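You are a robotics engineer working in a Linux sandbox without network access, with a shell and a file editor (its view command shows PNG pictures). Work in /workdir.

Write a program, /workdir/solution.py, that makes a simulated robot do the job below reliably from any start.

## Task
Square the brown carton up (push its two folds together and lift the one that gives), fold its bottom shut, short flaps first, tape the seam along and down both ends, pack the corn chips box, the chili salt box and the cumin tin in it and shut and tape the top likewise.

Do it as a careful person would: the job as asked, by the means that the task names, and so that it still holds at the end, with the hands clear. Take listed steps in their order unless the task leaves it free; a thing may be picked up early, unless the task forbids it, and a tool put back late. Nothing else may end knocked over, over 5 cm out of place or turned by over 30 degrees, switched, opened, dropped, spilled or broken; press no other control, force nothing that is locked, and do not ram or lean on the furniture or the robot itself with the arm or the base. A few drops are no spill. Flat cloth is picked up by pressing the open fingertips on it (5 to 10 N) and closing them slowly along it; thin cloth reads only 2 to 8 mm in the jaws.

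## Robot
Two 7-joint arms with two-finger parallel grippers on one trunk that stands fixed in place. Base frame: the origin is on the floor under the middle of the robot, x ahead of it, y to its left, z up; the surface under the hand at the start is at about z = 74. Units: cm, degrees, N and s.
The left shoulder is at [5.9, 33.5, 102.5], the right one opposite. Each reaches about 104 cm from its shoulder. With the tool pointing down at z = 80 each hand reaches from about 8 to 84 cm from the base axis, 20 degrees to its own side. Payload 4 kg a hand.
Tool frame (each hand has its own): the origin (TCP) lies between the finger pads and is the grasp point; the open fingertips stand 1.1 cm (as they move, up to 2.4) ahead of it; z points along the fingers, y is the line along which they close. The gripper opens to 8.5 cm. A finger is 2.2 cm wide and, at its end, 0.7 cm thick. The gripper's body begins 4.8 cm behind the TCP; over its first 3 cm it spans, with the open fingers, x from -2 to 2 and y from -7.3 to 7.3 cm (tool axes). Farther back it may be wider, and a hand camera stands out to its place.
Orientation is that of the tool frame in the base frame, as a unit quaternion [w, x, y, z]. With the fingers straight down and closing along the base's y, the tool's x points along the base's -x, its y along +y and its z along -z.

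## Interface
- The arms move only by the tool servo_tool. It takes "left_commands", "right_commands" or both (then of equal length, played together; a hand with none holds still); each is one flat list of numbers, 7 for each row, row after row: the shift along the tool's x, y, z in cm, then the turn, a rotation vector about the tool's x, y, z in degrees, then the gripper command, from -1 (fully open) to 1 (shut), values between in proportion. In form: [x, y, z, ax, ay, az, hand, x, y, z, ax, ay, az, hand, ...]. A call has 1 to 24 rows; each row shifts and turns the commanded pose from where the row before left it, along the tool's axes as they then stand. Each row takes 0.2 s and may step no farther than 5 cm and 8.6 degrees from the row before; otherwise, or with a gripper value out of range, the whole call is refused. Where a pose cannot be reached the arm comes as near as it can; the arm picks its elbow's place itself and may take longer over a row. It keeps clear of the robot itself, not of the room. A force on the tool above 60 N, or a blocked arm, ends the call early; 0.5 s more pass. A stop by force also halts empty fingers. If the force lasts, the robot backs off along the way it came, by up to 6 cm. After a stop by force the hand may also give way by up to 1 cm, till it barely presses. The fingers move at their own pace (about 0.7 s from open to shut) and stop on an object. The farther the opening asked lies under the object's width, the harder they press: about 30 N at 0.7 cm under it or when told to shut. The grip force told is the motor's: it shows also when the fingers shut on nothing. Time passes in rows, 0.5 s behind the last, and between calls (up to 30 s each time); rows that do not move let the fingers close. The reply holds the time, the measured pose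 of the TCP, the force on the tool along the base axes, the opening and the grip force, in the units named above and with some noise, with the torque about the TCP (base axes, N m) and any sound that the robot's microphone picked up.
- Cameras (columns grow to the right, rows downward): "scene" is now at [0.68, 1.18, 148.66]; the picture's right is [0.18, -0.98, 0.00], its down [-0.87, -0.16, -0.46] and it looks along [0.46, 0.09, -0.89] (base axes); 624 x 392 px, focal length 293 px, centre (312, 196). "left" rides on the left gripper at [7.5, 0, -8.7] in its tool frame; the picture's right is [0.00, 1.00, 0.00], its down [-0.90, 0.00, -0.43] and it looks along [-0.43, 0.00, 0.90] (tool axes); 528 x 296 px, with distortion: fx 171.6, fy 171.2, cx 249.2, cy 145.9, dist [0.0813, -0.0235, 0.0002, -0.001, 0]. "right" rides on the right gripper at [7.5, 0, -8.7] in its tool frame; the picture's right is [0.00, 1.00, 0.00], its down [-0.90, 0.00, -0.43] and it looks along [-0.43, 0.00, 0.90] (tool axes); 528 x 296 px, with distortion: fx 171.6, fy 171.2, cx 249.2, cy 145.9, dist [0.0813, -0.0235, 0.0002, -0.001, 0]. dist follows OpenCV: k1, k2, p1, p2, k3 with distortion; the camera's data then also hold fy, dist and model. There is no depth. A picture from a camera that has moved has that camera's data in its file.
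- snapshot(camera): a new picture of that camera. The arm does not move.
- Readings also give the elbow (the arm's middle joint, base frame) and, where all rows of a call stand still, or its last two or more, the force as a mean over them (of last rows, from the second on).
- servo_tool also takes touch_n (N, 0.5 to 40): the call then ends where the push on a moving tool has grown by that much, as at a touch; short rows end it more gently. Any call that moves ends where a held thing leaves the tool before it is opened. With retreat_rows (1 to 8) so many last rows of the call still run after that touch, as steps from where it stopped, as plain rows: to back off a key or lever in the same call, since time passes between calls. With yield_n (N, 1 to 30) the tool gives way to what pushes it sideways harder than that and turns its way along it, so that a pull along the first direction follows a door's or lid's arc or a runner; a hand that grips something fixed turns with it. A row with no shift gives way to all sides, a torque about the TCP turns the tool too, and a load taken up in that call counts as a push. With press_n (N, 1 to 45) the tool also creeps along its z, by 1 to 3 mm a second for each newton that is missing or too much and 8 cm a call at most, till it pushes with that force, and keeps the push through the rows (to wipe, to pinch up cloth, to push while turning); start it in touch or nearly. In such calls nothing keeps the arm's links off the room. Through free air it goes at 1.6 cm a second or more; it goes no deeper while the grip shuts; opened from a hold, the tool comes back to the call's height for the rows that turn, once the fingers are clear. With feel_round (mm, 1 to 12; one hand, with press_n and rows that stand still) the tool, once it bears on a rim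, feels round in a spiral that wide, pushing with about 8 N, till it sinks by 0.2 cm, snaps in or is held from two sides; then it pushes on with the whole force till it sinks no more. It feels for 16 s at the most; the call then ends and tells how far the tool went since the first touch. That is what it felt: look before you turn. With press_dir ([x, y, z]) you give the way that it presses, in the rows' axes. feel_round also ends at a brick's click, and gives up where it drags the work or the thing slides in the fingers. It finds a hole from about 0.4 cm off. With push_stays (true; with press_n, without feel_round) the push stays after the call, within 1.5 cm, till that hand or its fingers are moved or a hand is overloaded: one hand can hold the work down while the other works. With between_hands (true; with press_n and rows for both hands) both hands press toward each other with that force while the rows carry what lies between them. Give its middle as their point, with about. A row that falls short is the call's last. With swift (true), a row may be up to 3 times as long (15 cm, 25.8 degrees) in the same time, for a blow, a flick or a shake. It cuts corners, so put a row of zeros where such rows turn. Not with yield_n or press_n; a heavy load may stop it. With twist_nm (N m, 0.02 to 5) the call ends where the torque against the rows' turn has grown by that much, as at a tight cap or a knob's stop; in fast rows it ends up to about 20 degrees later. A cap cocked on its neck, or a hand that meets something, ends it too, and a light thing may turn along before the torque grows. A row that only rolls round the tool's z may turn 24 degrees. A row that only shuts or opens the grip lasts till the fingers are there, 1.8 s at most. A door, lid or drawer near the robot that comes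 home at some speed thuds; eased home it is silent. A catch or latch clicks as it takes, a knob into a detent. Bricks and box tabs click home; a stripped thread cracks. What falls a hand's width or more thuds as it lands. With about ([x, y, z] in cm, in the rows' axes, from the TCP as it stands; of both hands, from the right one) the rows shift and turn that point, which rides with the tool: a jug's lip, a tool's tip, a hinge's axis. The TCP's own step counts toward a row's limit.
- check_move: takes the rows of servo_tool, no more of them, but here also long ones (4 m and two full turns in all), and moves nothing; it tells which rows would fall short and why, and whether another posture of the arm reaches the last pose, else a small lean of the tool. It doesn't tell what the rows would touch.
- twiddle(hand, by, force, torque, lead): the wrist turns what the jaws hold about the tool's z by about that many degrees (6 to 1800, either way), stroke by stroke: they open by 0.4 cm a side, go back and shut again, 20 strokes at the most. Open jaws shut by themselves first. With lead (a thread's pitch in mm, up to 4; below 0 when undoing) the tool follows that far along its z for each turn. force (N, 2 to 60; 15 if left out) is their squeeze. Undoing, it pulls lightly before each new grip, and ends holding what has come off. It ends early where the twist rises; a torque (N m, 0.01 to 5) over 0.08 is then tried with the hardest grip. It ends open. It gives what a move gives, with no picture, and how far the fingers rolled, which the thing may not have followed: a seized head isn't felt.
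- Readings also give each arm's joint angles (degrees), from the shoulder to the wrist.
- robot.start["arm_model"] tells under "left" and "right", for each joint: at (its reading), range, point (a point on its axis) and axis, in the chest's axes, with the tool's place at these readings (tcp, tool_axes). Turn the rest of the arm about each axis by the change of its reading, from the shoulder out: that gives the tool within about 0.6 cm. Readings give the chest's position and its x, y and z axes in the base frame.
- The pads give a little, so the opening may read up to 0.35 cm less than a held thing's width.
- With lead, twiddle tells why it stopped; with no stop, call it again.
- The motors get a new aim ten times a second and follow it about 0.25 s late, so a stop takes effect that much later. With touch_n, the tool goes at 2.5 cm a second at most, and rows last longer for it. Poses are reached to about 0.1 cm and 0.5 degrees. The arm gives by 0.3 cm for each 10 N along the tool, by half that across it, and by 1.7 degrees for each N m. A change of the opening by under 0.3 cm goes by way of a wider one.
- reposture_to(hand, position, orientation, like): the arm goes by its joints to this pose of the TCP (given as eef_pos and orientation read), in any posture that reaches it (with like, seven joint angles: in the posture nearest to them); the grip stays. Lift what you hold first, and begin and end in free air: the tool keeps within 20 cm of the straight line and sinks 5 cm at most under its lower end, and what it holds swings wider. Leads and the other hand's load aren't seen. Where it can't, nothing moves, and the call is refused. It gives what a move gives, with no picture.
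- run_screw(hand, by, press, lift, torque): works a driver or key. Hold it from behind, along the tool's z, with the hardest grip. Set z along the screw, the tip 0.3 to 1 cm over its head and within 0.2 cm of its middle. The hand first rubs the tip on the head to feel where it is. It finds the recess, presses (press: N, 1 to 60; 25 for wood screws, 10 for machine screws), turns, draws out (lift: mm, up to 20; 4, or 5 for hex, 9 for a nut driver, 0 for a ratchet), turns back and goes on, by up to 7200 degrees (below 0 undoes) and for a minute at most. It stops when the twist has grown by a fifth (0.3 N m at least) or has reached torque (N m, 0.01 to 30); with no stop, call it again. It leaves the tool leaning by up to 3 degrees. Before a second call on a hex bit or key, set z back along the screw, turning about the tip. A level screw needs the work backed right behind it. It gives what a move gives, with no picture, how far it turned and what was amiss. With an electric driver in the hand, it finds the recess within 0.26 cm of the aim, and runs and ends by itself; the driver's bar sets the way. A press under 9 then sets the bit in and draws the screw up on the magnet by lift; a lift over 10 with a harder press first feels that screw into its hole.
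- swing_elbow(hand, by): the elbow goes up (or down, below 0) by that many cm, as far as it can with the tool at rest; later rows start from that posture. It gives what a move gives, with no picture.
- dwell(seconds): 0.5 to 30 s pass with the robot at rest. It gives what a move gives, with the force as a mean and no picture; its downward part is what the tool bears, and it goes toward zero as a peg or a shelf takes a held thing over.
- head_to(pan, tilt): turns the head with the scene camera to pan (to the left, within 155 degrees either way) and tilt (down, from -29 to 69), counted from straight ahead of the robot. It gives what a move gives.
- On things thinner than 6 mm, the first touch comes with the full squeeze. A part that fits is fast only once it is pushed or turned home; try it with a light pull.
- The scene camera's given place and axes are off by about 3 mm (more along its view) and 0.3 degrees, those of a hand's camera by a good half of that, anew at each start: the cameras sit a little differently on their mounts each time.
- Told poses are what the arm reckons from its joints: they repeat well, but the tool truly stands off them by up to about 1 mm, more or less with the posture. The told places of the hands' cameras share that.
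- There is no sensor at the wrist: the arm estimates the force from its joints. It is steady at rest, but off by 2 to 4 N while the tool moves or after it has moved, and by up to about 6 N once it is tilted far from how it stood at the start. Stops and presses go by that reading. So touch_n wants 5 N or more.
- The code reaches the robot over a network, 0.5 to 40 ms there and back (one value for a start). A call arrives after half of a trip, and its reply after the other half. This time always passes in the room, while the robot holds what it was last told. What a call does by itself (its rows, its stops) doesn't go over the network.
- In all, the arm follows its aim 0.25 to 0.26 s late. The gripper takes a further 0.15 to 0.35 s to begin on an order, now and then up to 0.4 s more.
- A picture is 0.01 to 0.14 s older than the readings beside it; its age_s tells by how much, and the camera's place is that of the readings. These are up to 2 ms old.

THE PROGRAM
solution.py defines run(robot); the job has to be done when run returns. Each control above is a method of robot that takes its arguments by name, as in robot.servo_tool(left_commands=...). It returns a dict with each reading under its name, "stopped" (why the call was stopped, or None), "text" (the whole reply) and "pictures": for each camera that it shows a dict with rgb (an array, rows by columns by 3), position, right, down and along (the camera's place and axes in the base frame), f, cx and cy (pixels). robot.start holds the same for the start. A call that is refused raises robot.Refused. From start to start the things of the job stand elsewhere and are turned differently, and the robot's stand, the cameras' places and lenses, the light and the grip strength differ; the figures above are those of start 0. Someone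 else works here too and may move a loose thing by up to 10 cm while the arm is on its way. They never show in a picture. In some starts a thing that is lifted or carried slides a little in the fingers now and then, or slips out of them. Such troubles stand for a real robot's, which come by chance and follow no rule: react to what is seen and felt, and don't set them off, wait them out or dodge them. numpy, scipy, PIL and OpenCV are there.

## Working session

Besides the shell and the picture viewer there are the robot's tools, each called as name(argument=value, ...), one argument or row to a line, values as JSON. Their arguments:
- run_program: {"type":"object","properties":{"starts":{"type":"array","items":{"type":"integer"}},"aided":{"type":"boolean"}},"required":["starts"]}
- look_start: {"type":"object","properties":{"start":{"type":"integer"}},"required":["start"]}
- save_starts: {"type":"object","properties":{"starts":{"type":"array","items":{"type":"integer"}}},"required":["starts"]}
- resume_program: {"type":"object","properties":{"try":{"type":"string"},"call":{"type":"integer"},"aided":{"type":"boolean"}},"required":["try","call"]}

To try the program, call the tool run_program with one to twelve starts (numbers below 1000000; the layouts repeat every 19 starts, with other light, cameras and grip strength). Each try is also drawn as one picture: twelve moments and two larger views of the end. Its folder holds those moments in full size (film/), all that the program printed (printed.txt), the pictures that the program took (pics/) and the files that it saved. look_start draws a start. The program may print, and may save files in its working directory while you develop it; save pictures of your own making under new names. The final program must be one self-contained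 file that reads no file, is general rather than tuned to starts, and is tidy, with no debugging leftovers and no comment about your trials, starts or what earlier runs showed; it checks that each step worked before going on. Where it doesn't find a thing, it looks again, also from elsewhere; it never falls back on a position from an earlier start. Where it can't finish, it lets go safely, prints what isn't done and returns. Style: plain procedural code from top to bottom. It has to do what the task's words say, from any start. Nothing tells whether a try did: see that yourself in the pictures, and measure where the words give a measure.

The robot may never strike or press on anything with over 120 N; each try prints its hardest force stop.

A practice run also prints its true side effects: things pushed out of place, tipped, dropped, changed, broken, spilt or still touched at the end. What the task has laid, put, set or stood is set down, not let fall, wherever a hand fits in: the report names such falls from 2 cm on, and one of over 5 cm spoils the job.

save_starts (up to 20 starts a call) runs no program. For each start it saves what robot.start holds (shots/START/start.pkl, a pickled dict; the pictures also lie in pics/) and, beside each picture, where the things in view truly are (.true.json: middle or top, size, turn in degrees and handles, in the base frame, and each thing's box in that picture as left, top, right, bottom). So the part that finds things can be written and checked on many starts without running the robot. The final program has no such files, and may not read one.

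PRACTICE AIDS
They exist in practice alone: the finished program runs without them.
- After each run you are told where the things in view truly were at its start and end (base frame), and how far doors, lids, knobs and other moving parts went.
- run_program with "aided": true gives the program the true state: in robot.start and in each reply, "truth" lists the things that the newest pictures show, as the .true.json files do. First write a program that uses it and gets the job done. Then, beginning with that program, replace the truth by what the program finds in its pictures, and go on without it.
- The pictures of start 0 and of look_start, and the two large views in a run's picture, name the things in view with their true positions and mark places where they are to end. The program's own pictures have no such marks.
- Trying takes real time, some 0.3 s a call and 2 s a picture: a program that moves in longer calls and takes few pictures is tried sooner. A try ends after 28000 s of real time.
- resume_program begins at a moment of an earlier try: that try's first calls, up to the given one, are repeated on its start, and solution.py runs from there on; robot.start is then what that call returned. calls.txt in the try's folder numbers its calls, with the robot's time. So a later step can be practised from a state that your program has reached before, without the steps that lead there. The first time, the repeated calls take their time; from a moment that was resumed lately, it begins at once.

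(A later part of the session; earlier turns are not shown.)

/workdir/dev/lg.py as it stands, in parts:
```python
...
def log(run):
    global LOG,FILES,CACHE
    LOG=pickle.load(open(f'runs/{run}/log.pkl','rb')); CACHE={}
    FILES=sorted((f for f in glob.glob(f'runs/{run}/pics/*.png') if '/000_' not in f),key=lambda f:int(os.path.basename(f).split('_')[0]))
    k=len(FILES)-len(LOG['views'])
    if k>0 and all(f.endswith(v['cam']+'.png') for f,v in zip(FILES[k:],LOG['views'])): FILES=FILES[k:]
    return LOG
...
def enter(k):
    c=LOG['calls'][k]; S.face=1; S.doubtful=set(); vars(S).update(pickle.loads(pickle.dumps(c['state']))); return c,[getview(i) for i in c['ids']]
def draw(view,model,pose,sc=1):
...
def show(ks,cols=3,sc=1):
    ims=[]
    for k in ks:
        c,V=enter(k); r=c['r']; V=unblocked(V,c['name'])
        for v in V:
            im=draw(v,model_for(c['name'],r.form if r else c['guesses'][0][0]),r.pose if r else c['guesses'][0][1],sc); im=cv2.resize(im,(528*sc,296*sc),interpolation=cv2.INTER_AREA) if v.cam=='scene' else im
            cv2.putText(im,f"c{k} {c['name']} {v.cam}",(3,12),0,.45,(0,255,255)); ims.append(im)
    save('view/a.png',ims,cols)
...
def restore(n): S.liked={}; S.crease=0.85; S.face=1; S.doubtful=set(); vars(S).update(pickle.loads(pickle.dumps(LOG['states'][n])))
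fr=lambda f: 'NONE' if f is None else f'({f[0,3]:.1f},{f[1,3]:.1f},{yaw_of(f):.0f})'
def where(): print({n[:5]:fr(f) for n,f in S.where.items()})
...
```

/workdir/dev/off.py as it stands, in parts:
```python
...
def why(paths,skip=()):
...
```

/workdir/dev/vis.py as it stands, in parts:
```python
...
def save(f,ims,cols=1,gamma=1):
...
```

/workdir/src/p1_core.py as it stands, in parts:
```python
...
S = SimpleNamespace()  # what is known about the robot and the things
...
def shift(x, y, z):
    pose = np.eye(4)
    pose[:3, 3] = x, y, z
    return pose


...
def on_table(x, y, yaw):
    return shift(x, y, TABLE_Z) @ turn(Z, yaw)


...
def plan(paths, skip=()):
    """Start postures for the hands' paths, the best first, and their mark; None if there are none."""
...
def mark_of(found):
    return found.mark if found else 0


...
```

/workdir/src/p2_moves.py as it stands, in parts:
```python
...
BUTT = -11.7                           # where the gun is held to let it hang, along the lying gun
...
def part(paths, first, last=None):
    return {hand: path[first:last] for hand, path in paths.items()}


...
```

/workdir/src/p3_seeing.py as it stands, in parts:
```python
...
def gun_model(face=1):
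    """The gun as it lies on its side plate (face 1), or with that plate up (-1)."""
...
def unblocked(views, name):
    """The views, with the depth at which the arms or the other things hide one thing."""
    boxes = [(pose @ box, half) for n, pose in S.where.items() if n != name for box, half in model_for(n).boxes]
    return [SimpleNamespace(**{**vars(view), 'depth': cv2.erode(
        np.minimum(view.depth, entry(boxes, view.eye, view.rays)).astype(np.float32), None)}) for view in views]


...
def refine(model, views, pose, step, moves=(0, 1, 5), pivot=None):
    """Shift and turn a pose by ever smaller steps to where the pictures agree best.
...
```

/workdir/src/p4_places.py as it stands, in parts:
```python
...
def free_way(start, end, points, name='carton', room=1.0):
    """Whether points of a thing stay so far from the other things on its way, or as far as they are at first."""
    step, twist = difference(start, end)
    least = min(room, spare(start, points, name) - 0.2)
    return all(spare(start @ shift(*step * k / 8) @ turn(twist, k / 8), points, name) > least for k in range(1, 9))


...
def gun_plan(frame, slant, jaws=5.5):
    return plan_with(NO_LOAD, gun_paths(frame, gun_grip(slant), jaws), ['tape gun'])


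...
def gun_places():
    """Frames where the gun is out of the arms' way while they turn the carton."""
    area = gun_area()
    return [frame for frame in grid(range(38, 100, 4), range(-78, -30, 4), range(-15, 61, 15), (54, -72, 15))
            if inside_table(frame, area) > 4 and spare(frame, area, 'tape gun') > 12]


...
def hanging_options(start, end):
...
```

run_program(
  starts=[0,4,6,28,30,52],
  aided=true,
)

```text
start 0: the program ran to its end; ended at 449 s after 201 calls; force stops 0; side effects: none; picture: runs/086_start0/film.png
truly, at the start (base frame, cm): brown carton middle [39.3, -9.0, 74.2], turned -102.0 degrees; corn chips box middle [27.6, 12.2, 76.0], turned -76.0 degrees; brown carton inside top [35.0, -8.1, 81.8], turned -102.0 degrees; chili salt box middle [40.7, 17.2, 75.8], turned 5.0 degrees; cumin tin middle [50.2, 10.6, 75.9], turned -141.0 degrees; brown carton back top flap middle [44.9, -25.5, 75.1], turned to 0.0 degrees (shut 90.0, open 0.0); brown carton back wall middle [36.2, -23.7, 75.1], turned to 178.0 degrees (shut 90.0, open 0.0); brown carton front top flap middle [48.0, -10.9, 74.2], turned to 0.0 degrees (shut 90.0, open 0.0); brown carton left top flap middle [48.4, -7.4, 74.8], turned to 0.0 degrees (shut 90.0, open 0.0); brown carton left wall middle [40.1, -5.6, 74.8], turned to 2.0 degrees (shut 90.0, open 0.0); brown carton back bottom flap middle [27.5, -21.8, 75.1], turned to 0.0 degrees (shut 90.0, open 0.0); brown carton front bottom flap middle [30.7, -7.2, 74.2], turned to 0.0 degrees (shut 90.0, open 0.0); red tape gun middle [47.4, -52.3, 76.9], turned 25.0 degrees; carton leaflet middle [75.8, -6.7, 87.3], turned -99.0 degrees; brown carton left bottom flap middle [31.8, -3.8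, 74.8], turned to 0.0 degrees (shut 90.0, open 0.0)
truly, at the end (base frame, cm): brown carton middle [34.3, -9.8, 86.6], turned -130.0 degrees; corn chips box middle [27.6, 12.2, 76.0], turned -76.0 degrees; brown carton inside top [40.2, -14.7, 91.1], turned -130.0 degrees; chili salt box middle [40.7, 17.2, 75.8], turned 5.0 degrees; cumin tin middle [50.2, 10.6, 75.9], turned -141.0 degrees; brown carton right wall middle [32.9, -23.3, 86.6], turned to 89.3 degrees (shut 90.0, open 0.0); brown carton right bottom flap middle [35.4, -20.4, 91.0], turned to 95.1 degrees (shut 90.0, open 0.0); brown carton back bottom flap middle [43.6, -17.8, 94.0], turned to 53.2 degrees (shut 90.0, open 0.0); brown carton back wall middle [45.9, -19.8, 86.6], turned to 90.7 degrees (shut 90.0, open 0.0); brown carton right top flap middle [32.9, -23.3, 78.2], turned to 0.0 degrees (shut 90.0, open 0.0); brown carton front bottom flap middle [36.7, -11.7, 94.0], turned to 53.2 degrees (shut 90.0, open 0.0); brown carton back top flap middle [45.9, -19.8, 77.8], turned to 1.2 degrees (shut 90.0, open 0.0); brown carton left bottom flap middle [44.9, -9.1, 91.3], turned to 90.2 degrees (shut 90.0, open 0.0)
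truly, parts that move: brown carton back top flap turns from 90 (shut) to 0 (open) degrees: 0 at the start, -0.1 to 1.2 on the way, 1.2 at the end; brown carton back wall turns from 90 (shut) to 0 (open) degrees: 178 at the start, 46.6 to 178 on the way, 90.7 at the end; brown carton front top flap turns from 90 (shut) to 0 (open) degrees: 0 at the start, 0 to 1 on the way, 1 at the end; brown carton left top flap turns from 90 (shut) to 0 (open) degrees: 0 at the start, 0 to 0 on the way, -0 at the end; brown carton left wall turns from 90 (shut) to 0 (open) degrees: 2 at the start, 2 to 133.4 on the way, 89.7 at the end; brown carton back bottom flap turns from 90 (shut) to 0 (open) degrees: 0 at the start, 0 to 90.3 on the way, 53.2 at the end; brown carton front bottom flap turns from 90 (shut) to 0 (open) degrees: 0 at the start, 0 to 90.3 on the way, 53.2 at the end; brown carton left bottom flap turns from 90 (shut) to 0 (open) degrees: 0 at the start, 0 to 148.6 on the way, 90.2 at the end
ftt#0    see carton c2 #13 flat q0.53 s398 err [-0.4  0.7] -1
   see cumin tin c5 #13  q0.40 s248 err [-0.4  0.9] 0
stcu#13 ttbu#42 ftsbf#72 [100] [92] ftlbf#126 [56] [56] cy#162    THUD #179

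DROP #179 at [ 61.8 -43.6 115.3] dropped landed []
   see chili salt box c21 #195  q0.41 s426 err [-0.2  0.4] 4
   seen -1 [ 71.6 -58.4] 53
cy#195    FAIL #195 right_gun < fetch_gun < cycle
c y: the tape gun lies out of reach
   FAIL #201 right_gun < fetch_gun < cycle
c y: the tape gun lies out of reach

start 4: the program ran to its end; ended at 859 s after 382 calls; force stops 0; side effects: none; picture: runs/086_start4/film.png
truly, at the start (base frame, cm): brown carton middle [33.2, -10.5, 74.2], turned -85.0 degrees; corn chips box middle [33.1, 6.6, 76.0], turned -171.0 degrees; brown carton inside top [28.8, -10.9, 81.8], turned -85.0 degrees; chili salt box middle [45.7, 6.1, 75.8], turned 17.0 degrees; cumin tin middle [57.7, 13.3, 75.9], turned 159.0 degrees; brown carton back top flap middle [43.3, -24.7, 75.1], turned to 0.0 degrees (shut 90.0, open 0.0); brown carton back wall middle [34.5, -25.4, 75.1], turned to 178.0 degrees (shut 90.0, open 0.0); brown carton front top flap middle [42.1, -9.8, 74.2], turned to 0.0 degrees (shut 90.0, open 0.0); brown carton left top flap middle [41.4, -6.3, 74.8], turned to 0.0 degrees (shut 90.0, open 0.0); brown carton left wall middle [32.9, -7.0, 74.8], turned to 2.0 degrees (shut 90.0, open 0.0); brown carton back bottom flap middle [25.6, -26.2, 75.1], turned to 0.0 degrees (shut 90.0, open 0.0); carton leaflet middle [78.3, -11.5, 87.3], turned -75.0 degrees; red tape gun middle [53.7, -49.3, 76.9], turned 10.0 degrees; brown carton front bottom flap middle [24.4, -11.2, 74.2], turned to 0.0 degrees (shut 90.0, open 0.0); brown carton left bottom flap middle [24.5, -7.7, 74.8], turned to 0.0 degrees (shut 90.0, open 0.0)
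truly, at the end (base frame, cm): brown carton middle [35.5, -4.8, 86.6], turned -129.0 degrees; corn chips box middle [33.1, 6.6, 76.0], turned -171.0 degrees; brown carton inside top [41.5, -9.6, 91.1], turned -129.0 degrees; chili salt box middle [45.6, 6.7, 75.8], turned 10.0 degrees; cumin tin middle [57.7, 13.3, 75.9], turned 159.0 degrees; brown carton right wall middle [34.7, -18.1, 86.6], turned to 92.0 degrees (shut 90.0, open 0.0); brown carton right bottom flap middle [37.0, -15.0, 91.2], turned to 92.1 degrees (shut 90.0, open 0.0); brown carton back bottom flap middle [45.5, -12.0, 94.0], turned to 53.3 degrees (shut 90.0, open 0.0); red tape gun middle [49.2, -68.6, 76.7], turned -157.0 degrees; brown carton left bottom flap middle [46.4, -3.7, 91.2], turned to 91.4 degrees (shut 90.0, open 0.0); brown carton front bottom flap middle [37.9, -6.7, 94.0], turned to 53.1 degrees (shut 90.0, open 0.0); brown carton left wall middle [48.7, -0.6, 86.6], turned to 92.0 degrees (shut 90.0, open 0.0); brown carton back wall middle [47.9, -13.9, 86.6], turned to 88.0 degrees (shut 90.0, open 0.0); brown carton right top flap middle [34.7, -18.1, 78.2], turned to -0.0 degrees (shut 90.0, open 0.0)
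truly, parts that move: brown carton back top flap turns from 90 (shut) to 0 (open) degrees: 0 at the start, 0 to 0.8 on the way, 0.4 at the end; brown carton back wall turns from 90 (shut) to 0 (open) degrees: 178 at the start, 47.1 to 178 on the way, 88 at the end; brown carton front top flap turns from 90 (shut) to 0 (open) degrees: 0 at the start, 0 to 1.1 on the way, 1.1 at the end; brown carton left top flap turns from 90 (shut) to 0 (open) degrees: 0 at the start, 0 to 0.5 on the way, 0.5 at the end; brown carton left wall turns from 90 (shut) to 0 (open) degrees: 2 at the start, 2 to 132.9 on the way, 92 at the end; brown carton back bottom flap turns from 90 (shut) to 0 (open) degrees: 0 at the start, 0 to 90.4 on the way, 53.3 at the end; brown carton front bottom flap turns from 90 (shut) to 0 (open) degrees: 0 at the start, 0 to 90.4 on the way, 53.1 at the end; brown carton left bottom flap turns from 90 (shut) to 0 (open) degrees: 0 at the start, 0 to 150.7 on the way, 91.4 at the end
ftt#0 stcu#11 ttbu#62 ftsbf#110 [92] [96] ftlbf#163 [56] [56] cy#199    THUD #222

DROP #222 at [ 53.8 -54.9  90.8] dropped landed [([54.3, -58.1, 76.7], 45.0, 176)]
   see tape gun c22 #239 -1 q0.65 s535 err [0.6 0.3] 0
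   seen -1 [ 54.5 -57.4] 45
cy#239    see tape gun c27 #245 -1 q0.45 s315 err [0.7 0.2] 1
<righted>    ! chili salt box moved [-0.1  0.6  0. ] #287

DROP #287 at [ 25.1 -36.6 105.1] dropped landed [([19.4, -25.9, 76.6], -81.0, 11)]
   see tape gun c31 #298 1 q0.43 s638 err [0.6 0.8] -1
   seen 1 [ 20.3 -26.3] -82
cy#298 the right arm finds no way to its side    FAIL #371 park < cycle
c y: the right arm finds no way to its side
   THUD #382

DROP #382 at [ 35.6 -47.6 108.7] c y: dropped

start 6: the program ran to its end; ended at 603 s after 271 calls; force stops 0; side effects: tape gun is still touched; picture: runs/086_start6/film.png
truly, at the start (base frame, cm): brown carton middle [40.3, -16.0, 74.2], turned -72.0 degrees; corn chips box middle [29.6, 9.3, 76.0], turned -116.0 degrees; brown carton inside top [36.1, -17.4, 81.8], turned -72.0 degrees; chili salt box middle [40.4, 11.7, 75.8], turned -113.0 degrees; cumin tin middle [52.6, 12.9, 75.9], turned -19.0 degrees; red tape gun middle [54.0, -49.4, 76.9], turned 12.0 degrees; brown carton back wall middle [45.1, -30.2, 75.1], turned to 178.0 degrees (shut 90.0, open 0.0); brown carton back top flap middle [53.5, -27.4, 75.1], turned to 0.0 degrees (shut 90.0, open 0.0); carton leaflet middle [70.8, -11.0, 87.3], turned -92.0 degrees; brown carton back bottom flap middle [36.7, -33.0, 75.1], turned to 0.0 degrees (shut 90.0, open 0.0); brown carton left top flap middle [47.3, -10.0, 74.8], turned to 0.0 degrees (shut 90.0, open 0.0); brown carton front top flap middle [48.8, -13.2, 74.2], turned to 0.0 degrees (shut 90.0, open 0.0); brown carton left wall middle [39.2, -12.7, 74.8], turned to 2.0 degrees (shut 90.0, open 0.0); brown carton front bottom flap middle [31.9, -18.8, 74.2], turned to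 0.0 degrees (shut 90.0, open 0.0); brown carton left bottom flap middle [31.2, -15.4, 74.8], turned to 0.0 degrees (shut 90.0, open 0.0)
truly, at the end (base frame, cm): brown carton middle [34.0, -10.0, 86.6], turned -130.0 degrees; corn chips box middle [29.6, 9.3, 76.0], turned -116.0 degrees; brown carton inside top [39.9, -14.9, 91.1], turned -130.0 degrees; chili salt box middle [40.4, 11.7, 75.8], turned -113.0 degrees; cumin tin middle [52.6, 12.9, 75.9], turned -19.0 degrees; brown carton right bottom flap middle [35.1, -20.7, 91.1], turned to 93.7 degrees (shut 90.0, open 0.0); brown carton right wall middle [32.6, -23.6, 86.6], turned to 89.1 degrees (shut 90.0, open 0.0); brown carton back bottom flap middle [43.3, -18.1, 94.0], turned to 53.3 degrees (shut 90.0, open 0.0); brown carton back wall middle [45.6, -20.0, 86.6], turned to 90.9 degrees (shut 90.0, open 0.0); red tape gun middle [15.6, -32.3, 76.9], turned -66.0 degrees; brown carton right top flap middle [32.6, -23.5, 78.2], turned to -0.0 degrees (shut 90.0, open 0.0); brown carton front bottom flap middle [36.4, -11.9, 94.0], turned to 53.3 degrees (shut 90.0, open 0.0); brown carton back top flap middle [45.6, -20.0, 77.8], turned to 0.3 degrees (shut 90.0, open 0.0); brown carton left bottom flap middle [44.5, -9.3, 91.2], turned to 91.4 degrees (shut 90.0, open 0.0)
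truly, parts that move: brown carton back wall turns from 90 (shut) to 0 (open) degrees: 178 at the start, 47.2 to 178 on the way, 90.9 at the end; brown carton back top flap turns from 90 (shut) to 0 (open) degrees: 0 at the start, 0 to 0.7 on the way, 0.3 at the end; brown carton back bottom flap turns from 90 (shut) to 0 (open) degrees: 0 at the start, 0 to 90.4 on the way, 53.3 at the end; brown carton left top flap turns from 90 (shut) to 0 (open) degrees: 0 at the start, 0 to 0 on the way, -0 at the end; brown carton front top flap turns from 90 (shut) to 0 (open) degrees: 0 at the start, 0 to 1.1 on the way, 1.1 at the end; brown carton left wall turns from 90 (shut) to 0 (open) degrees: 2 at the start, 2 to 132.8 on the way, 89.1 at the end; brown carton front bottom flap turns from 90 (shut) to 0 (open) degrees: 0 at the start, 0 to 90.4 on the way, 53.3 at the end; brown carton left bottom flap turns from 90 (shut) to 0 (open) degrees: 0 at the start, 0 to 150.7 on the way, 91.4 at the end
ftt#0 stcu#10 ttbu#68 ftsbf#100 [96] [96] ftlbf#154 [56] [56] cy#189 
DROP #212 at [ 56.6 -63.1  89.5] dropped landed [([63.6, -65.0, 76.9], -23.0, 0)]
   seen 1 [ 63.6 -65.1] -22
cy#229 
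DROP #254 at [ 29.  -43.4 101.6] dropped landed [([15.6, -32.3, 76.9], -66.0, 4)]
   seen 1 [ 16.1 -32.6] -64
cy#265    FAIL #265 right_gun < fetch_gun < cycle
c y: the tape gun lies out of reach
   FAIL #271 right_gun < fetch_gun < cycle
c y: the tape gun lies out of reach

start 28: the program ran to its end; ended at 641 s after 297 calls; force stops 0; side effects: tape gun on the floor; picture: runs/086_start28/film.png
truly, at the start (base frame, cm): brown carton middle [51.8, -14.3, 74.2], turned -88.0 degrees; corn chips box middle [32.9, -2.1, 76.0], turned -3.0 degrees; brown carton inside top [47.4, -14.4, 81.8], turned -88.0 degrees; chili salt box middle [38.0, 6.2, 75.8], turned -1.0 degrees; cumin tin middle [52.2, 7.2, 75.9], turned -15.0 degrees; brown carton back bottom flap middle [43.6, -29.6, 75.1], turned to 0.0 degrees (shut 90.0, open 0.0); brown carton back wall middle [52.5, -29.2, 75.1], turned to 178.0 degrees (shut 90.0, open 0.0); brown carton left bottom flap middle [43.2, -11.1, 74.8], turned to 0.0 degrees (shut 90.0, open 0.0); brown carton left wall middle [51.7, -10.8, 74.8], turned to 2.0 degrees (shut 90.0, open 0.0); brown carton back top flap middle [61.3, -28.9, 75.1], turned to 0.0 degrees (shut 90.0, open 0.0); brown carton front bottom flap middle [43.0, -14.6, 74.2], turned to 0.0 degrees (shut 90.0, open 0.0); brown carton left top flap middle [60.2, -10.4, 74.8], turned to 0.0 degrees (shut 90.0, open 0.0); red tape gun middle [51.9, -46.2, 76.9], turned -13.0 degrees; brown carton front top flap middle [60.7, -13.9, 74.2], turned to 0.0 degrees (shut 90.0, open 0.0)
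truly, at the end (base frame, cm): brown carton middle [36.8, -13.2, 86.6], turned -131.0 degrees; corn chips box middle [32.9, -2.1, 76.0], turned -3.0 degrees; chili salt box middle [38.0, 6.2, 75.8], turned -1.0 degrees; cumin tin middle [52.2, 7.2, 75.9], turned -15.0 degrees; brown carton right bottom flap middle [37.7, -23.8, 91.1], turned to 93.5 degrees (shut 90.0, open 0.0); brown carton back bottom flap middle [46.0, -21.4, 94.0], turned to 53.2 degrees (shut 90.0, open 0.0); brown carton right wall middle [35.2, -26.7, 86.6], turned to 89.8 degrees (shut 90.0, open 0.0); brown carton back wall middle [48.3, -23.4, 86.6], turned to 90.2 degrees (shut 90.0, open 0.0); brown carton front bottom flap middle [39.1, -15.2, 94.0], turned to 52.6 degrees (shut 90.0, open 0.0); brown carton left bottom flap middle [47.4, -12.8, 91.3], turned to 90.8 degrees (shut 90.0, open 0.0); brown carton right top flap middle [35.2, -26.7, 78.2], turned to -0.0 degrees (shut 90.0, open 0.0); brown carton back top flap middle [48.3, -23.3, 77.8], turned to 1.5 degrees (shut 90.0, open 0.0)
truly, parts that move: brown carton back bottom flap turns from 90 (shut) to 0 (open) degrees: 0 at the start, 0 to 90.4 on the way, 53.2 at the end; brown carton back wall turns from 90 (shut) to 0 (open) degrees: 178 at the start, 46.7 to 178 on the way, 90.2 at the end; brown carton left bottom flap turns from 90 (shut) to 0 (open) degrees: 0 at the start, 0 to 149.7 on the way, 90.8 at the end; brown carton left wall turns from 90 (shut) to 0 (open) degrees: 2 at the start, 2 to 133.3 on the way, 89.8 at the end; brown carton back top flap turns from 90 (shut) to 0 (open) degrees: 0 at the start, 0 to 2.4 on the way, 1.5 at the end; brown carton front bottom flap turns from 90 (shut) to 0 (open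) degrees: 0 at the start, 0 to 89.4 on the way, 52.6 at the end; brown carton left top flap turns from 90 (shut) to 0 (open) degrees: 0 at the start, 0 to 0 on the way, -0 at the end; brown carton front top flap turns from 90 (shut) to 0 (open) degrees: 0 at the start, -0.5 to 0.5 on the way, 0.3 at the end
ftt#0    see tape gun c1 #10 1 q0.31 s652 err [-0.2  0.1] 4
   see corn chips box c3 #10  q0.44 s330 err [ 0.6 -0.5] -1
   see chili salt box c4 #10  q0.43 s254 err [ 0.6 -0.4] 0
   see cumin tin c5 #10  q0.59 s217 err [ 1.1 -0.2] 0
stcu#10    grip #23 [ 0.5  0.  -1.8] [ 0.   7.3 -0. ]
ttbu#103 ftsbf#129 [100] [92] ftlbf#180 [52] [56] cy#213 
DROP #233 at [ 50.1 -61.4  90. ] dropped landed [([50.2, -59.1, 76.9], 26.0, 0)]
   seen 1 [ 50.4 -58.9] 26
cy#251 
DROP #279 at [ 20.3 -45.5  98.9] dropped    THUD #280
landed []
   seen -1 [ 84.1 -20.8] 172
cy#291    FAIL #291 right_gun < fetch_gun < cycle
c y: the tape gun lies out of reach
   see tape gun c35 #297 -1 q0.23 s133 
   FAIL #297 right_gun < fetch_gun < cycle
c y: the tape gun lies out of reach

start 30: the program ran to its end; ended at 1017 s after 459 calls; force stops 0; side effects: none; picture: runs/086_start30/film.png
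truly, at the start (base frame, cm): brown carton middle [36.0, -11.1, 74.2], turned -64.0 degrees; corn chips box middle [37.9, 11.5, 76.0], turned -123.0 degrees; brown carton inside top [32.0, -13.1, 81.8], turned -64.0 degrees; chili salt box middle [56.2, 13.9, 75.8], turned -120.0 degrees; cumin tin middle [55.8, 22.9, 75.9], turned -86.0 degrees; brown carton back wall middle [42.6, -24.5, 75.1], turned to 178.0 degrees (shut 90.0, open 0.0); brown carton back top flap middle [50.6, -20.6, 75.1], turned to 0.0 degrees (shut 90.0, open 0.0); brown carton back bottom flap middle [34.7, -28.5, 75.1], turned to 0.0 degrees (shut 90.0, open 0.0); red tape gun middle [45.1, -44.3, 76.9], turned 8.0 degrees; brown carton front top flap middle [43.9, -7.2, 74.2], turned to 0.0 degrees (shut 90.0, open 0.0); carton leaflet middle [76.5, -17.3, 87.3], turned -90.0 degrees; brown carton left wall middle [34.4, -8.0, 74.8], turned to 2.0 degrees (shut 90.0, open 0.0); brown carton left top flap middle [42.0, -4.2, 74.8], turned to 0.0 degrees (shut 90.0, open 0.0); brown carton front bottom flap middle [28.0, -15.0, 74.2], turned to 0.0 degrees (shut 90.0, open 0.0); brown carton left bottom flap middle [26.8, -11.7, 74.8], turned to 0.0 degrees (shut 90.0, open 0.0)
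truly, at the end (base frame, cm): brown carton middle [37.8, -3.6, 86.6], turned -130.0 degrees; corn chips box middle [37.9, 11.5, 76.0], turned -123.0 degrees; brown carton inside top [43.6, -8.6, 91.1], turned -130.0 degrees; chili salt box middle [56.2, 13.9, 75.8], turned -120.0 degrees; cumin tin middle [55.8, 22.9, 75.9], turned -86.0 degrees; brown carton right bottom flap middle [38.8, -14.3, 91.2], turned to 92.2 degrees (shut 90.0, open 0.0); brown carton right wall middle [36.3, -17.1, 86.6], turned to 89.3 degrees (shut 90.0, open 0.0); brown carton back bottom flap middle [47.0, -11.7, 94.0], turned to 53.1 degrees (shut 90.0, open 0.0); brown carton front bottom flap middle [40.1, -5.6, 94.0], turned to 53.1 degrees (shut 90.0, open 0.0); brown carton left bottom flap middle [48.3, -3.0, 91.2], turned to 92.4 degrees (shut 90.0, open 0.0); brown carton back wall middle [49.4, -13.7, 86.6], turned to 90.7 degrees (shut 90.0, open 0.0); red tape gun middle [33.7, -21.6, 76.7], turned -41.0 degrees
truly, parts that move: brown carton back wall turns from 90 (shut) to 0 (open) degrees: 178 at the start, 46.7 to 178 on the way, 90.7 at the end; brown carton back top flap turns from 90 (shut) to 0 (open) degrees: 0 at the start, 0 to 1.7 on the way, 1.1 at the end; brown carton back bottom flap turns from 90 (shut) to 0 (open) degrees: 0 at the start, 0 to 90.5 on the way, 53.1 at the end; brown carton front top flap turns from 90 (shut) to 0 (open) degrees: 0 at the start, 0 to 1.6 on the way, 1 at the end; brown carton left wall turns from 90 (shut) to 0 (open) degrees: 2 at the start, 2 to 133.3 on the way, 89.3 at the end; brown carton left top flap turns from 90 (shut) to 0 (open) degrees: 0 at the start, 0 to 0 on the way, 0 at the end; brown carton front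 bottom flap turns from 90 (shut) to 0 (open) degrees: 0 at the start, 0 to 90.4 on the way, 53.1 at the end; brown carton left bottom flap turns from 90 (shut) to 0 (open) degrees: 0 at the start, 0 to 152.7 on the way, 92.4 at the end
ftt#0 stcu#12 ttbu#68 ftsbf#123 [96] [96] ftlbf#175 [56] [56] cy#208 
DROP #256 at [ 63.5 -58.6 103.1] dropped landed [([54.2, -47.1, 76.7], 1.0, 176)]
   see tape gun c24 #272 -1 q0.65 s537 err [0.8 0.1] 0
   seen -1 [ 55. -47.] 1
cy#272    see tape gun c29 #278 -1 q0.58 s223 err [ 0.7 -0.2] 0
<righted> 
DROP #319 at [ 25.9 -50.5  92.9] dropped landed [([23.5, -50.1, 76.9], 6.0, 0)]
   see tape gun c33 #331 1 q0.49 s458 err [ 0.3 -0.5] 4
   seen 1 [ 23.9 -50.5] 10
cy#331    grip #341 [0.1 0.  3.9] [ 0.  -9.9 -0. ]
   THUD #376

DROP #376 at [ 61.5 -53.1 107.1] dropped landed []
   seen 1 [ 67.4 -63.7] 66
cy#392    grip #404 [ 1.   0.2 -2.4] [0.1 9.2 0.7]

DROP #442 at [ 32.6 -46.2 101.1] dropped landed [([33.7, -21.6, 76.7], -41.0, 176)]
   see tape gun c51 #453 -1 q0.66 s26 err [69.2 42.5] -64
   seen -1 [113.8 -34.9] -105
cy#453    FAIL #453 right_gun < fetch_gun < cycle
c y: the tape gun lies out of reach
   see tape gun c57 #459 -1 q0.66 s25 err [67.9 44. ] -64
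   FAIL #459 right_gun < fetch_gun < cycle
c y: the tape gun lies out of reach

start 52: the program ran to its end; ended at 808 s after 345 calls; force stops 0; side effects: tape gun on the floor; picture: runs/086_start52/film.png
truly, at the start (base frame, cm): brown carton middle [44.6, -12.6, 74.2], turned -60.0 degrees; corn chips box middle [33.5, 9.3, 76.0], turned 77.0 degrees; brown carton inside top [40.7, -14.9, 81.8], turned -60.0 degrees; chili salt box middle [48.9, 12.9, 75.8], turned 115.0 degrees; cumin tin middle [60.5, 12.5, 75.9], turned 141.0 degrees; brown carton back bottom flap middle [44.4, -30.1, 75.1], turned to 0.0 degrees (shut 90.0, open 0.0); brown carton back wall middle [52.1, -25.6, 75.1], turned to 178.0 degrees (shut 90.0, open 0.0); brown carton back top flap middle [59.8, -21.1, 75.1], turned to 0.0 degrees (shut 90.0, open 0.0); red tape gun middle [46.0, -53.5, 76.9], turned 18.0 degrees; brown carton front bottom flap middle [36.9, -17.1, 74.2], turned to 0.0 degrees (shut 90.0, open 0.0); brown carton left top flap middle [50.2, -5.3, 74.8], turned to 0.0 degrees (shut 90.0, open 0.0); brown carton left bottom flap middle [35.5, -13.9, 74.8], turned to 0.0 degrees (shut 90.0, open 0.0); brown carton left wall middle [42.8, -9.6, 74.8], turned to 2.0 degrees (shut 90.0, open 0.0); brown carton front top flap middle [52.3, -8.2, 74.2], turned to 0.0 degrees (shut 90.0, open 0.0)
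truly, at the end (base frame, cm): brown carton middle [33.8, -10.1, 86.6], turned -128.0 degrees; corn chips box middle [33.5, 9.3, 76.0], turned 77.0 degrees; chili salt box middle [48.9, 12.9, 75.8], turned 115.0 degrees; cumin tin middle [60.5, 12.5, 75.9], turned 141.0 degrees; brown carton right wall middle [32.9, -23.7, 86.6], turned to 88.7 degrees (shut 90.0, open 0.0); brown carton right bottom flap middle [35.3, -20.8, 91.0], turned to 94.2 degrees (shut 90.0, open 0.0); brown carton back bottom flap middle [43.3, -17.9, 94.0], turned to 53.2 degrees (shut 90.0, open 0.0); brown carton back wall middle [45.7, -19.8, 86.6], turned to 91.3 degrees (shut 90.0, open 0.0); brown carton front bottom flap middle [36.2, -11.9, 94.0], turned to 53.2 degrees (shut 90.0, open 0.0); brown carton left bottom flap middle [44.3, -9.1, 91.3], turned to 90.3 degrees (shut 90.0, open 0.0)
truly, parts that move: brown carton back bottom flap turns from 90 (shut) to 0 (open) degrees: 0 at the start, 0 to 90.3 on the way, 53.2 at the end; brown carton back wall turns from 90 (shut) to 0 (open) degrees: 178 at the start, 47.4 to 178 on the way, 91.3 at the end; brown carton back top flap turns from 90 (shut) to 0 (open) degrees: 0 at the start, 0 to 1.2 on the way, 1 at the end; brown carton front bottom flap turns from 90 (shut) to 0 (open) degrees: 0 at the start, 0 to 90.3 on the way, 53.2 at the end; brown carton left top flap turns from 90 (shut) to 0 (open) degrees: 0 at the start, 0 to 0 on the way, -0 at the end; brown carton left bottom flap turns from 90 (shut) to 0 (open) degrees: 0 at the start, 0 to 148.8 on the way, 90.3 at the end; brown carton left wall turns from 90 (shut) to 0 (open) degrees: 2 at the start, 2 to 132.6 on the way, 88.7 at the end; brown carton front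 top flap turns from 90 (shut) to 0 (open) degrees: 0 at the start, 0 to 1.2 on the way, 0.7 at the end
ftt#0    see tape gun c1 #11 1 q0.45 s653 err [0.  0.7] 0
   see chili salt box c4 #11  q0.40 s336 err [-0.1 -0. ] -4
stcu#11 ttbu#39 ftsbf#93 [100] [96] ftlbf#149 [56] [76] cy#181 
DROP #203 at [ 57.2 -55.4  87.5] dropped landed [([62.4, -51.1, 76.9], -27.0, 0)]
   seen 1 [ 62.  -51.3] -27
cy#220 
DROP #247 at [ 37.1 -49.9  93.7] dropped landed [([30.6, -52.7, 76.9], 22.0, 0)]
   see tape gun c27 #259 1 q0.50 s573 err [0.7 0.1] -1
   seen 1 [ 31.2 -52.4] 21
cy#259 
DROP #276 at [ 32.8 -59.6  87.9] dropped landed [([37.4, -66.3, 76.9], 27.0, 0)]
   seen 1 [ 36.9 -66.5] 27
cy#294 
DROP #326 at [ 22.7 -38.9 100.4] dropped    THUD #328
landed []
   see chili salt box c44 #339  q0.40 s348 err [-0.1  0. ] -4
   seen -1 [81.8 -9.2] 165
cy#339    FAIL #339 right_gun < fetch_gun < cycle
c y: the tape gun lies out of reach
   see tape gun c47 #345 -1 q0.24 s138 
   FAIL #345 right_gun < fetch_gun < cycle
c y: the tape gun lies out of reach
```

```bash
cd /workdir; cat > /tmp/t.py <<'E'
exec(open('dev/lg.py').read())
log('086_start0'); restore(-195); where(); st=S.where['tape gun']
for k,p in hanging_options(st,st).items():
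    if k[2]==0: print(k,mark_of(plan(part(p,0,5),['tape gun'])),why(part(p,0,5),['tape gun']))
G=gun_places(); F=[f for f in G if free_way(st @ shift(BUTT, 0, 0), f @ shift(11, 0, 0), [6 * Z], 'tape gun', 10)]; print(len(G),len(F))
for f in F[:3]:
    print(fr(f),mark_of(gun_plan(f,40)))
    for k,p in hanging_options(st,f).items():
        if k[0]==0: print('  ',k,why(p,['tape gun']))
log('086_start30'); show([51])
c,V=enter(51); V=unblocked(V,'tape gun'); T=on_table(33.7,-21.6,-41); m=gun_model(-1)
r=refine(m,V,T,0.8); print(fr(r.pose),r.seen,r.quality,r.certainty, c['r'].certainty); where()
save('view/a.png',[draw(v,m,r.pose,1) for v in V],2)
E
OMP_NUM_THREADS=1 python3 /tmp/t.py
```

```text
{'leafl': '(75.2,-6.1,-99)', 'carto': '(40.2,-14.7,-130)', 'corn ': '(27.3,12.3,-76)', 'chili': '(40.5,17.6,9)', 'cumin': '(50.1,10.7,0)', 'tape ': '(71.6,-58.4,53)'}
(0, 1, 0) 0 r: m-1 j4=1@14/16 room1.2@4 ball10table err0.5 step19
(0, -1, 0) 0 r: m-0 j4=2@14/16 room1.2@4 ball10table err0.5 step26
(30, 1, 0) 0 r: m-7 j4=-5@15/16 room1.4@4 ball10table err2.3 step17
(-30, -1, 0) 0 r: m-10 j4=-8@14/16 room1.4@4 ball10table err1.9 step24
(55, 1, 0) 0 r: m-9 j3=184@15/16 room1.8@4 ball10table err1.7 step16
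(-50, -1, 0) 0 r: m-3 j4=-1@14/16 room1.7@4 ball10table err0.5 step30
371 371
(54.0,-74.0,15) 1.0
   (0, 1, 0) r: m-12 j4=-10@17/64 room1.2@4 ball10table err6.0 step39
   (0, 1, 1) r: m-33 j4=-31@24/76 room1.2@4 ball10table err5.7 step64
   (0, -1, 0) r: m-44 j3=-219@63/64 room1.2@4 ball10table err4.9 step65
   (0, -1, 1) r: m-32 j4=-30@21/76 room1.2@4 ball10table err5.2 step64
(54.0,-70.0,15) 1.0
   (0, 1, 0) r: m-5 j4=-3@17/64 room1.2@4 ball10table err4.5 step27
   (0, 1, 1) r: m-33 j4=-31@26/76 room1.2@4 ball10table err3.8 step66
   (0, -1, 0) r: m-33 j4=-31@25/64 room1.2@4 ball10table err4.2 step65
   (0, -1, 1) r: m-36 j4=-34@37/76 room1.2@4 ball10table err3.7 step66
(54.0,-78.0,15) 1.0
   (0, 1, 0) r: m-32 j4=-30@20/64 room1.2@4 ball10table err6.9 step64
   (0, 1, 1) r: m-79 j4=-77@72/76 room1.2@4 ball10table err5.7 step63
   (0, -1, 0) r: m-46 j3=-221@63/64 room1.2@4 ball10table err6.0 step29
   (0, -1, 1) r: m-9 j4=-7@15/76 room1.2@4 ball10table err7.9 step28Traceback (most recent call last):
  File "/tmp/t.py", line 10, in <module>
    log('086_start30'); show([51])
                        ~~~~^^^^^^
  File "<string>", line 36, in show
  File "<string>", line 23, in enter
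  File "<string>", line 16, in getview
AssertionError
```

View /workdir/view/a.png

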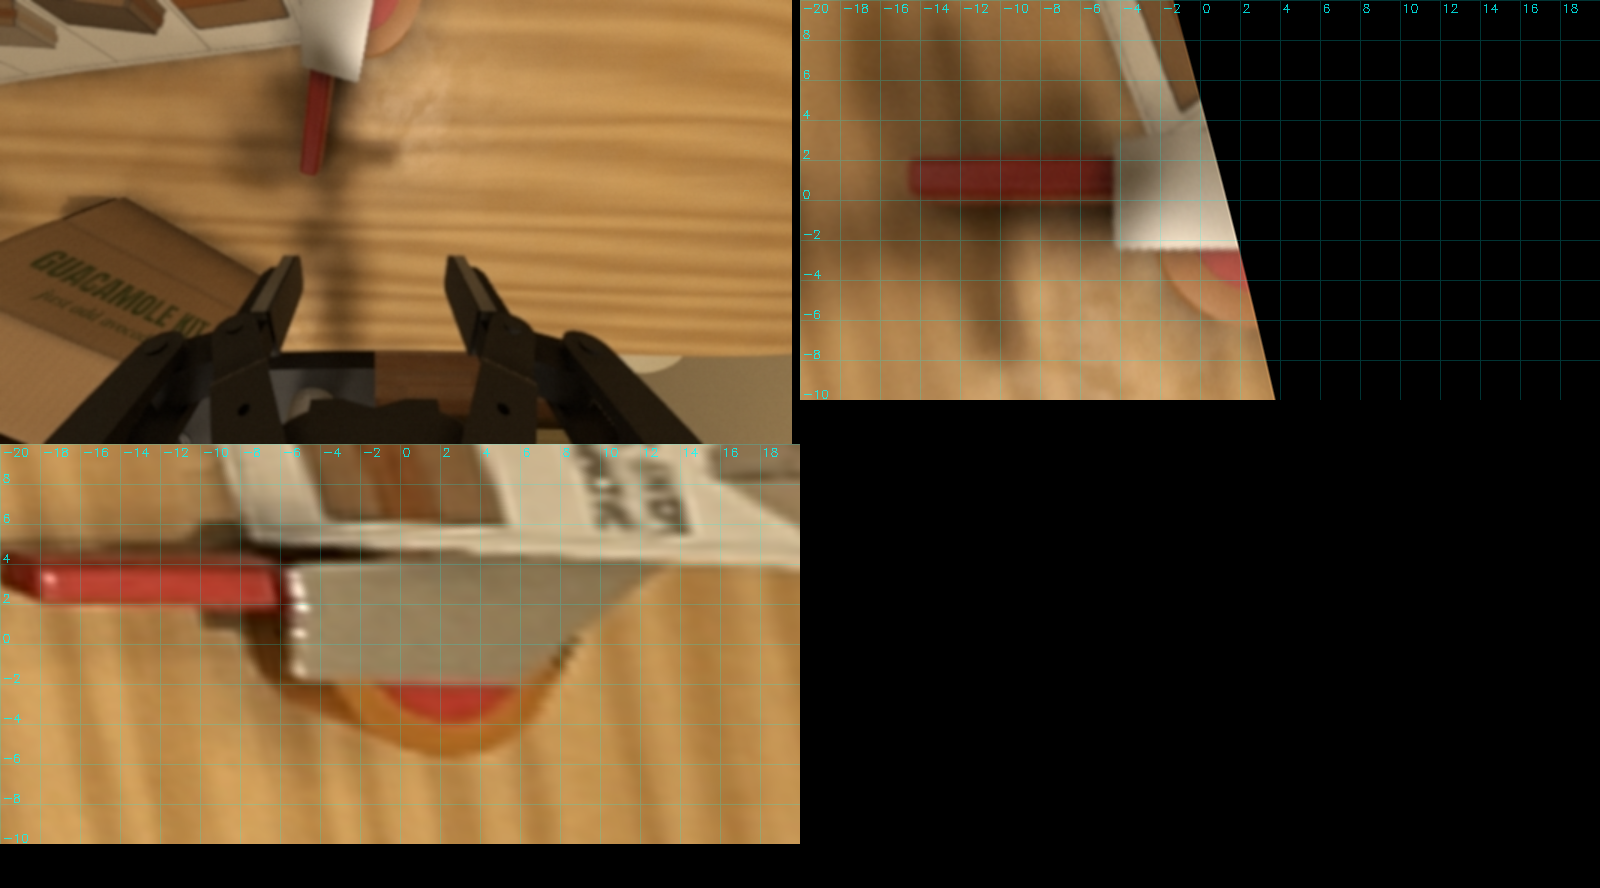

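```bash
cd /workdir && ls && ls src dev && wc -l src/*.py sol_080.py.txt && cp sol_080.py.txt solution.py && echo restored
```

```text
__pycache__
dev
pics
runs
shots
sol_080.py.txt
solution.py
src
src_062
src_063
src_067
src_078
src_080
src_old1
start0
view
dev:
a1.py
aided.py
arm.py
corner.py
drop.py
drops.py
e1.py
e10.py
e11.py
e12.py
e13.py
e14.py
e15.py
e16.py
e17.py
e18.py
e19.py
e2.py
e3.py
e4.py
e5.py
e6.py
e7.py
e8.py
e9.py
ends.py
g1.py
gripafter.py
gunroute.py
hook.py
job.py
last.sh
lastpics.py
layouts.py
lg.py
lib0.py
lib1.py
looks.py
mk.sh
mock.py
mont.py
off.py
open_exp.py
open_exp2.py
p5_dbg.py
show.py
state.py
state112.py
t.py
t1.py
t2.py
t3.py
tail.py
tell.py
truth.py
vis.py
vt.py

src:
p1_core.py
p2_moves.py
p3_seeing.py
p3z_finding.py
p4_places.py
p5_steps.py
   529 src/p1_core.py
   237 src/p2_moves.py
   354 src/p3_seeing.py
   170 src/p3z_finding.py
   266 src/p4_places.py
   538 src/p5_steps.py
  2006 sol_080.py.txt
  4100 total
restored
```

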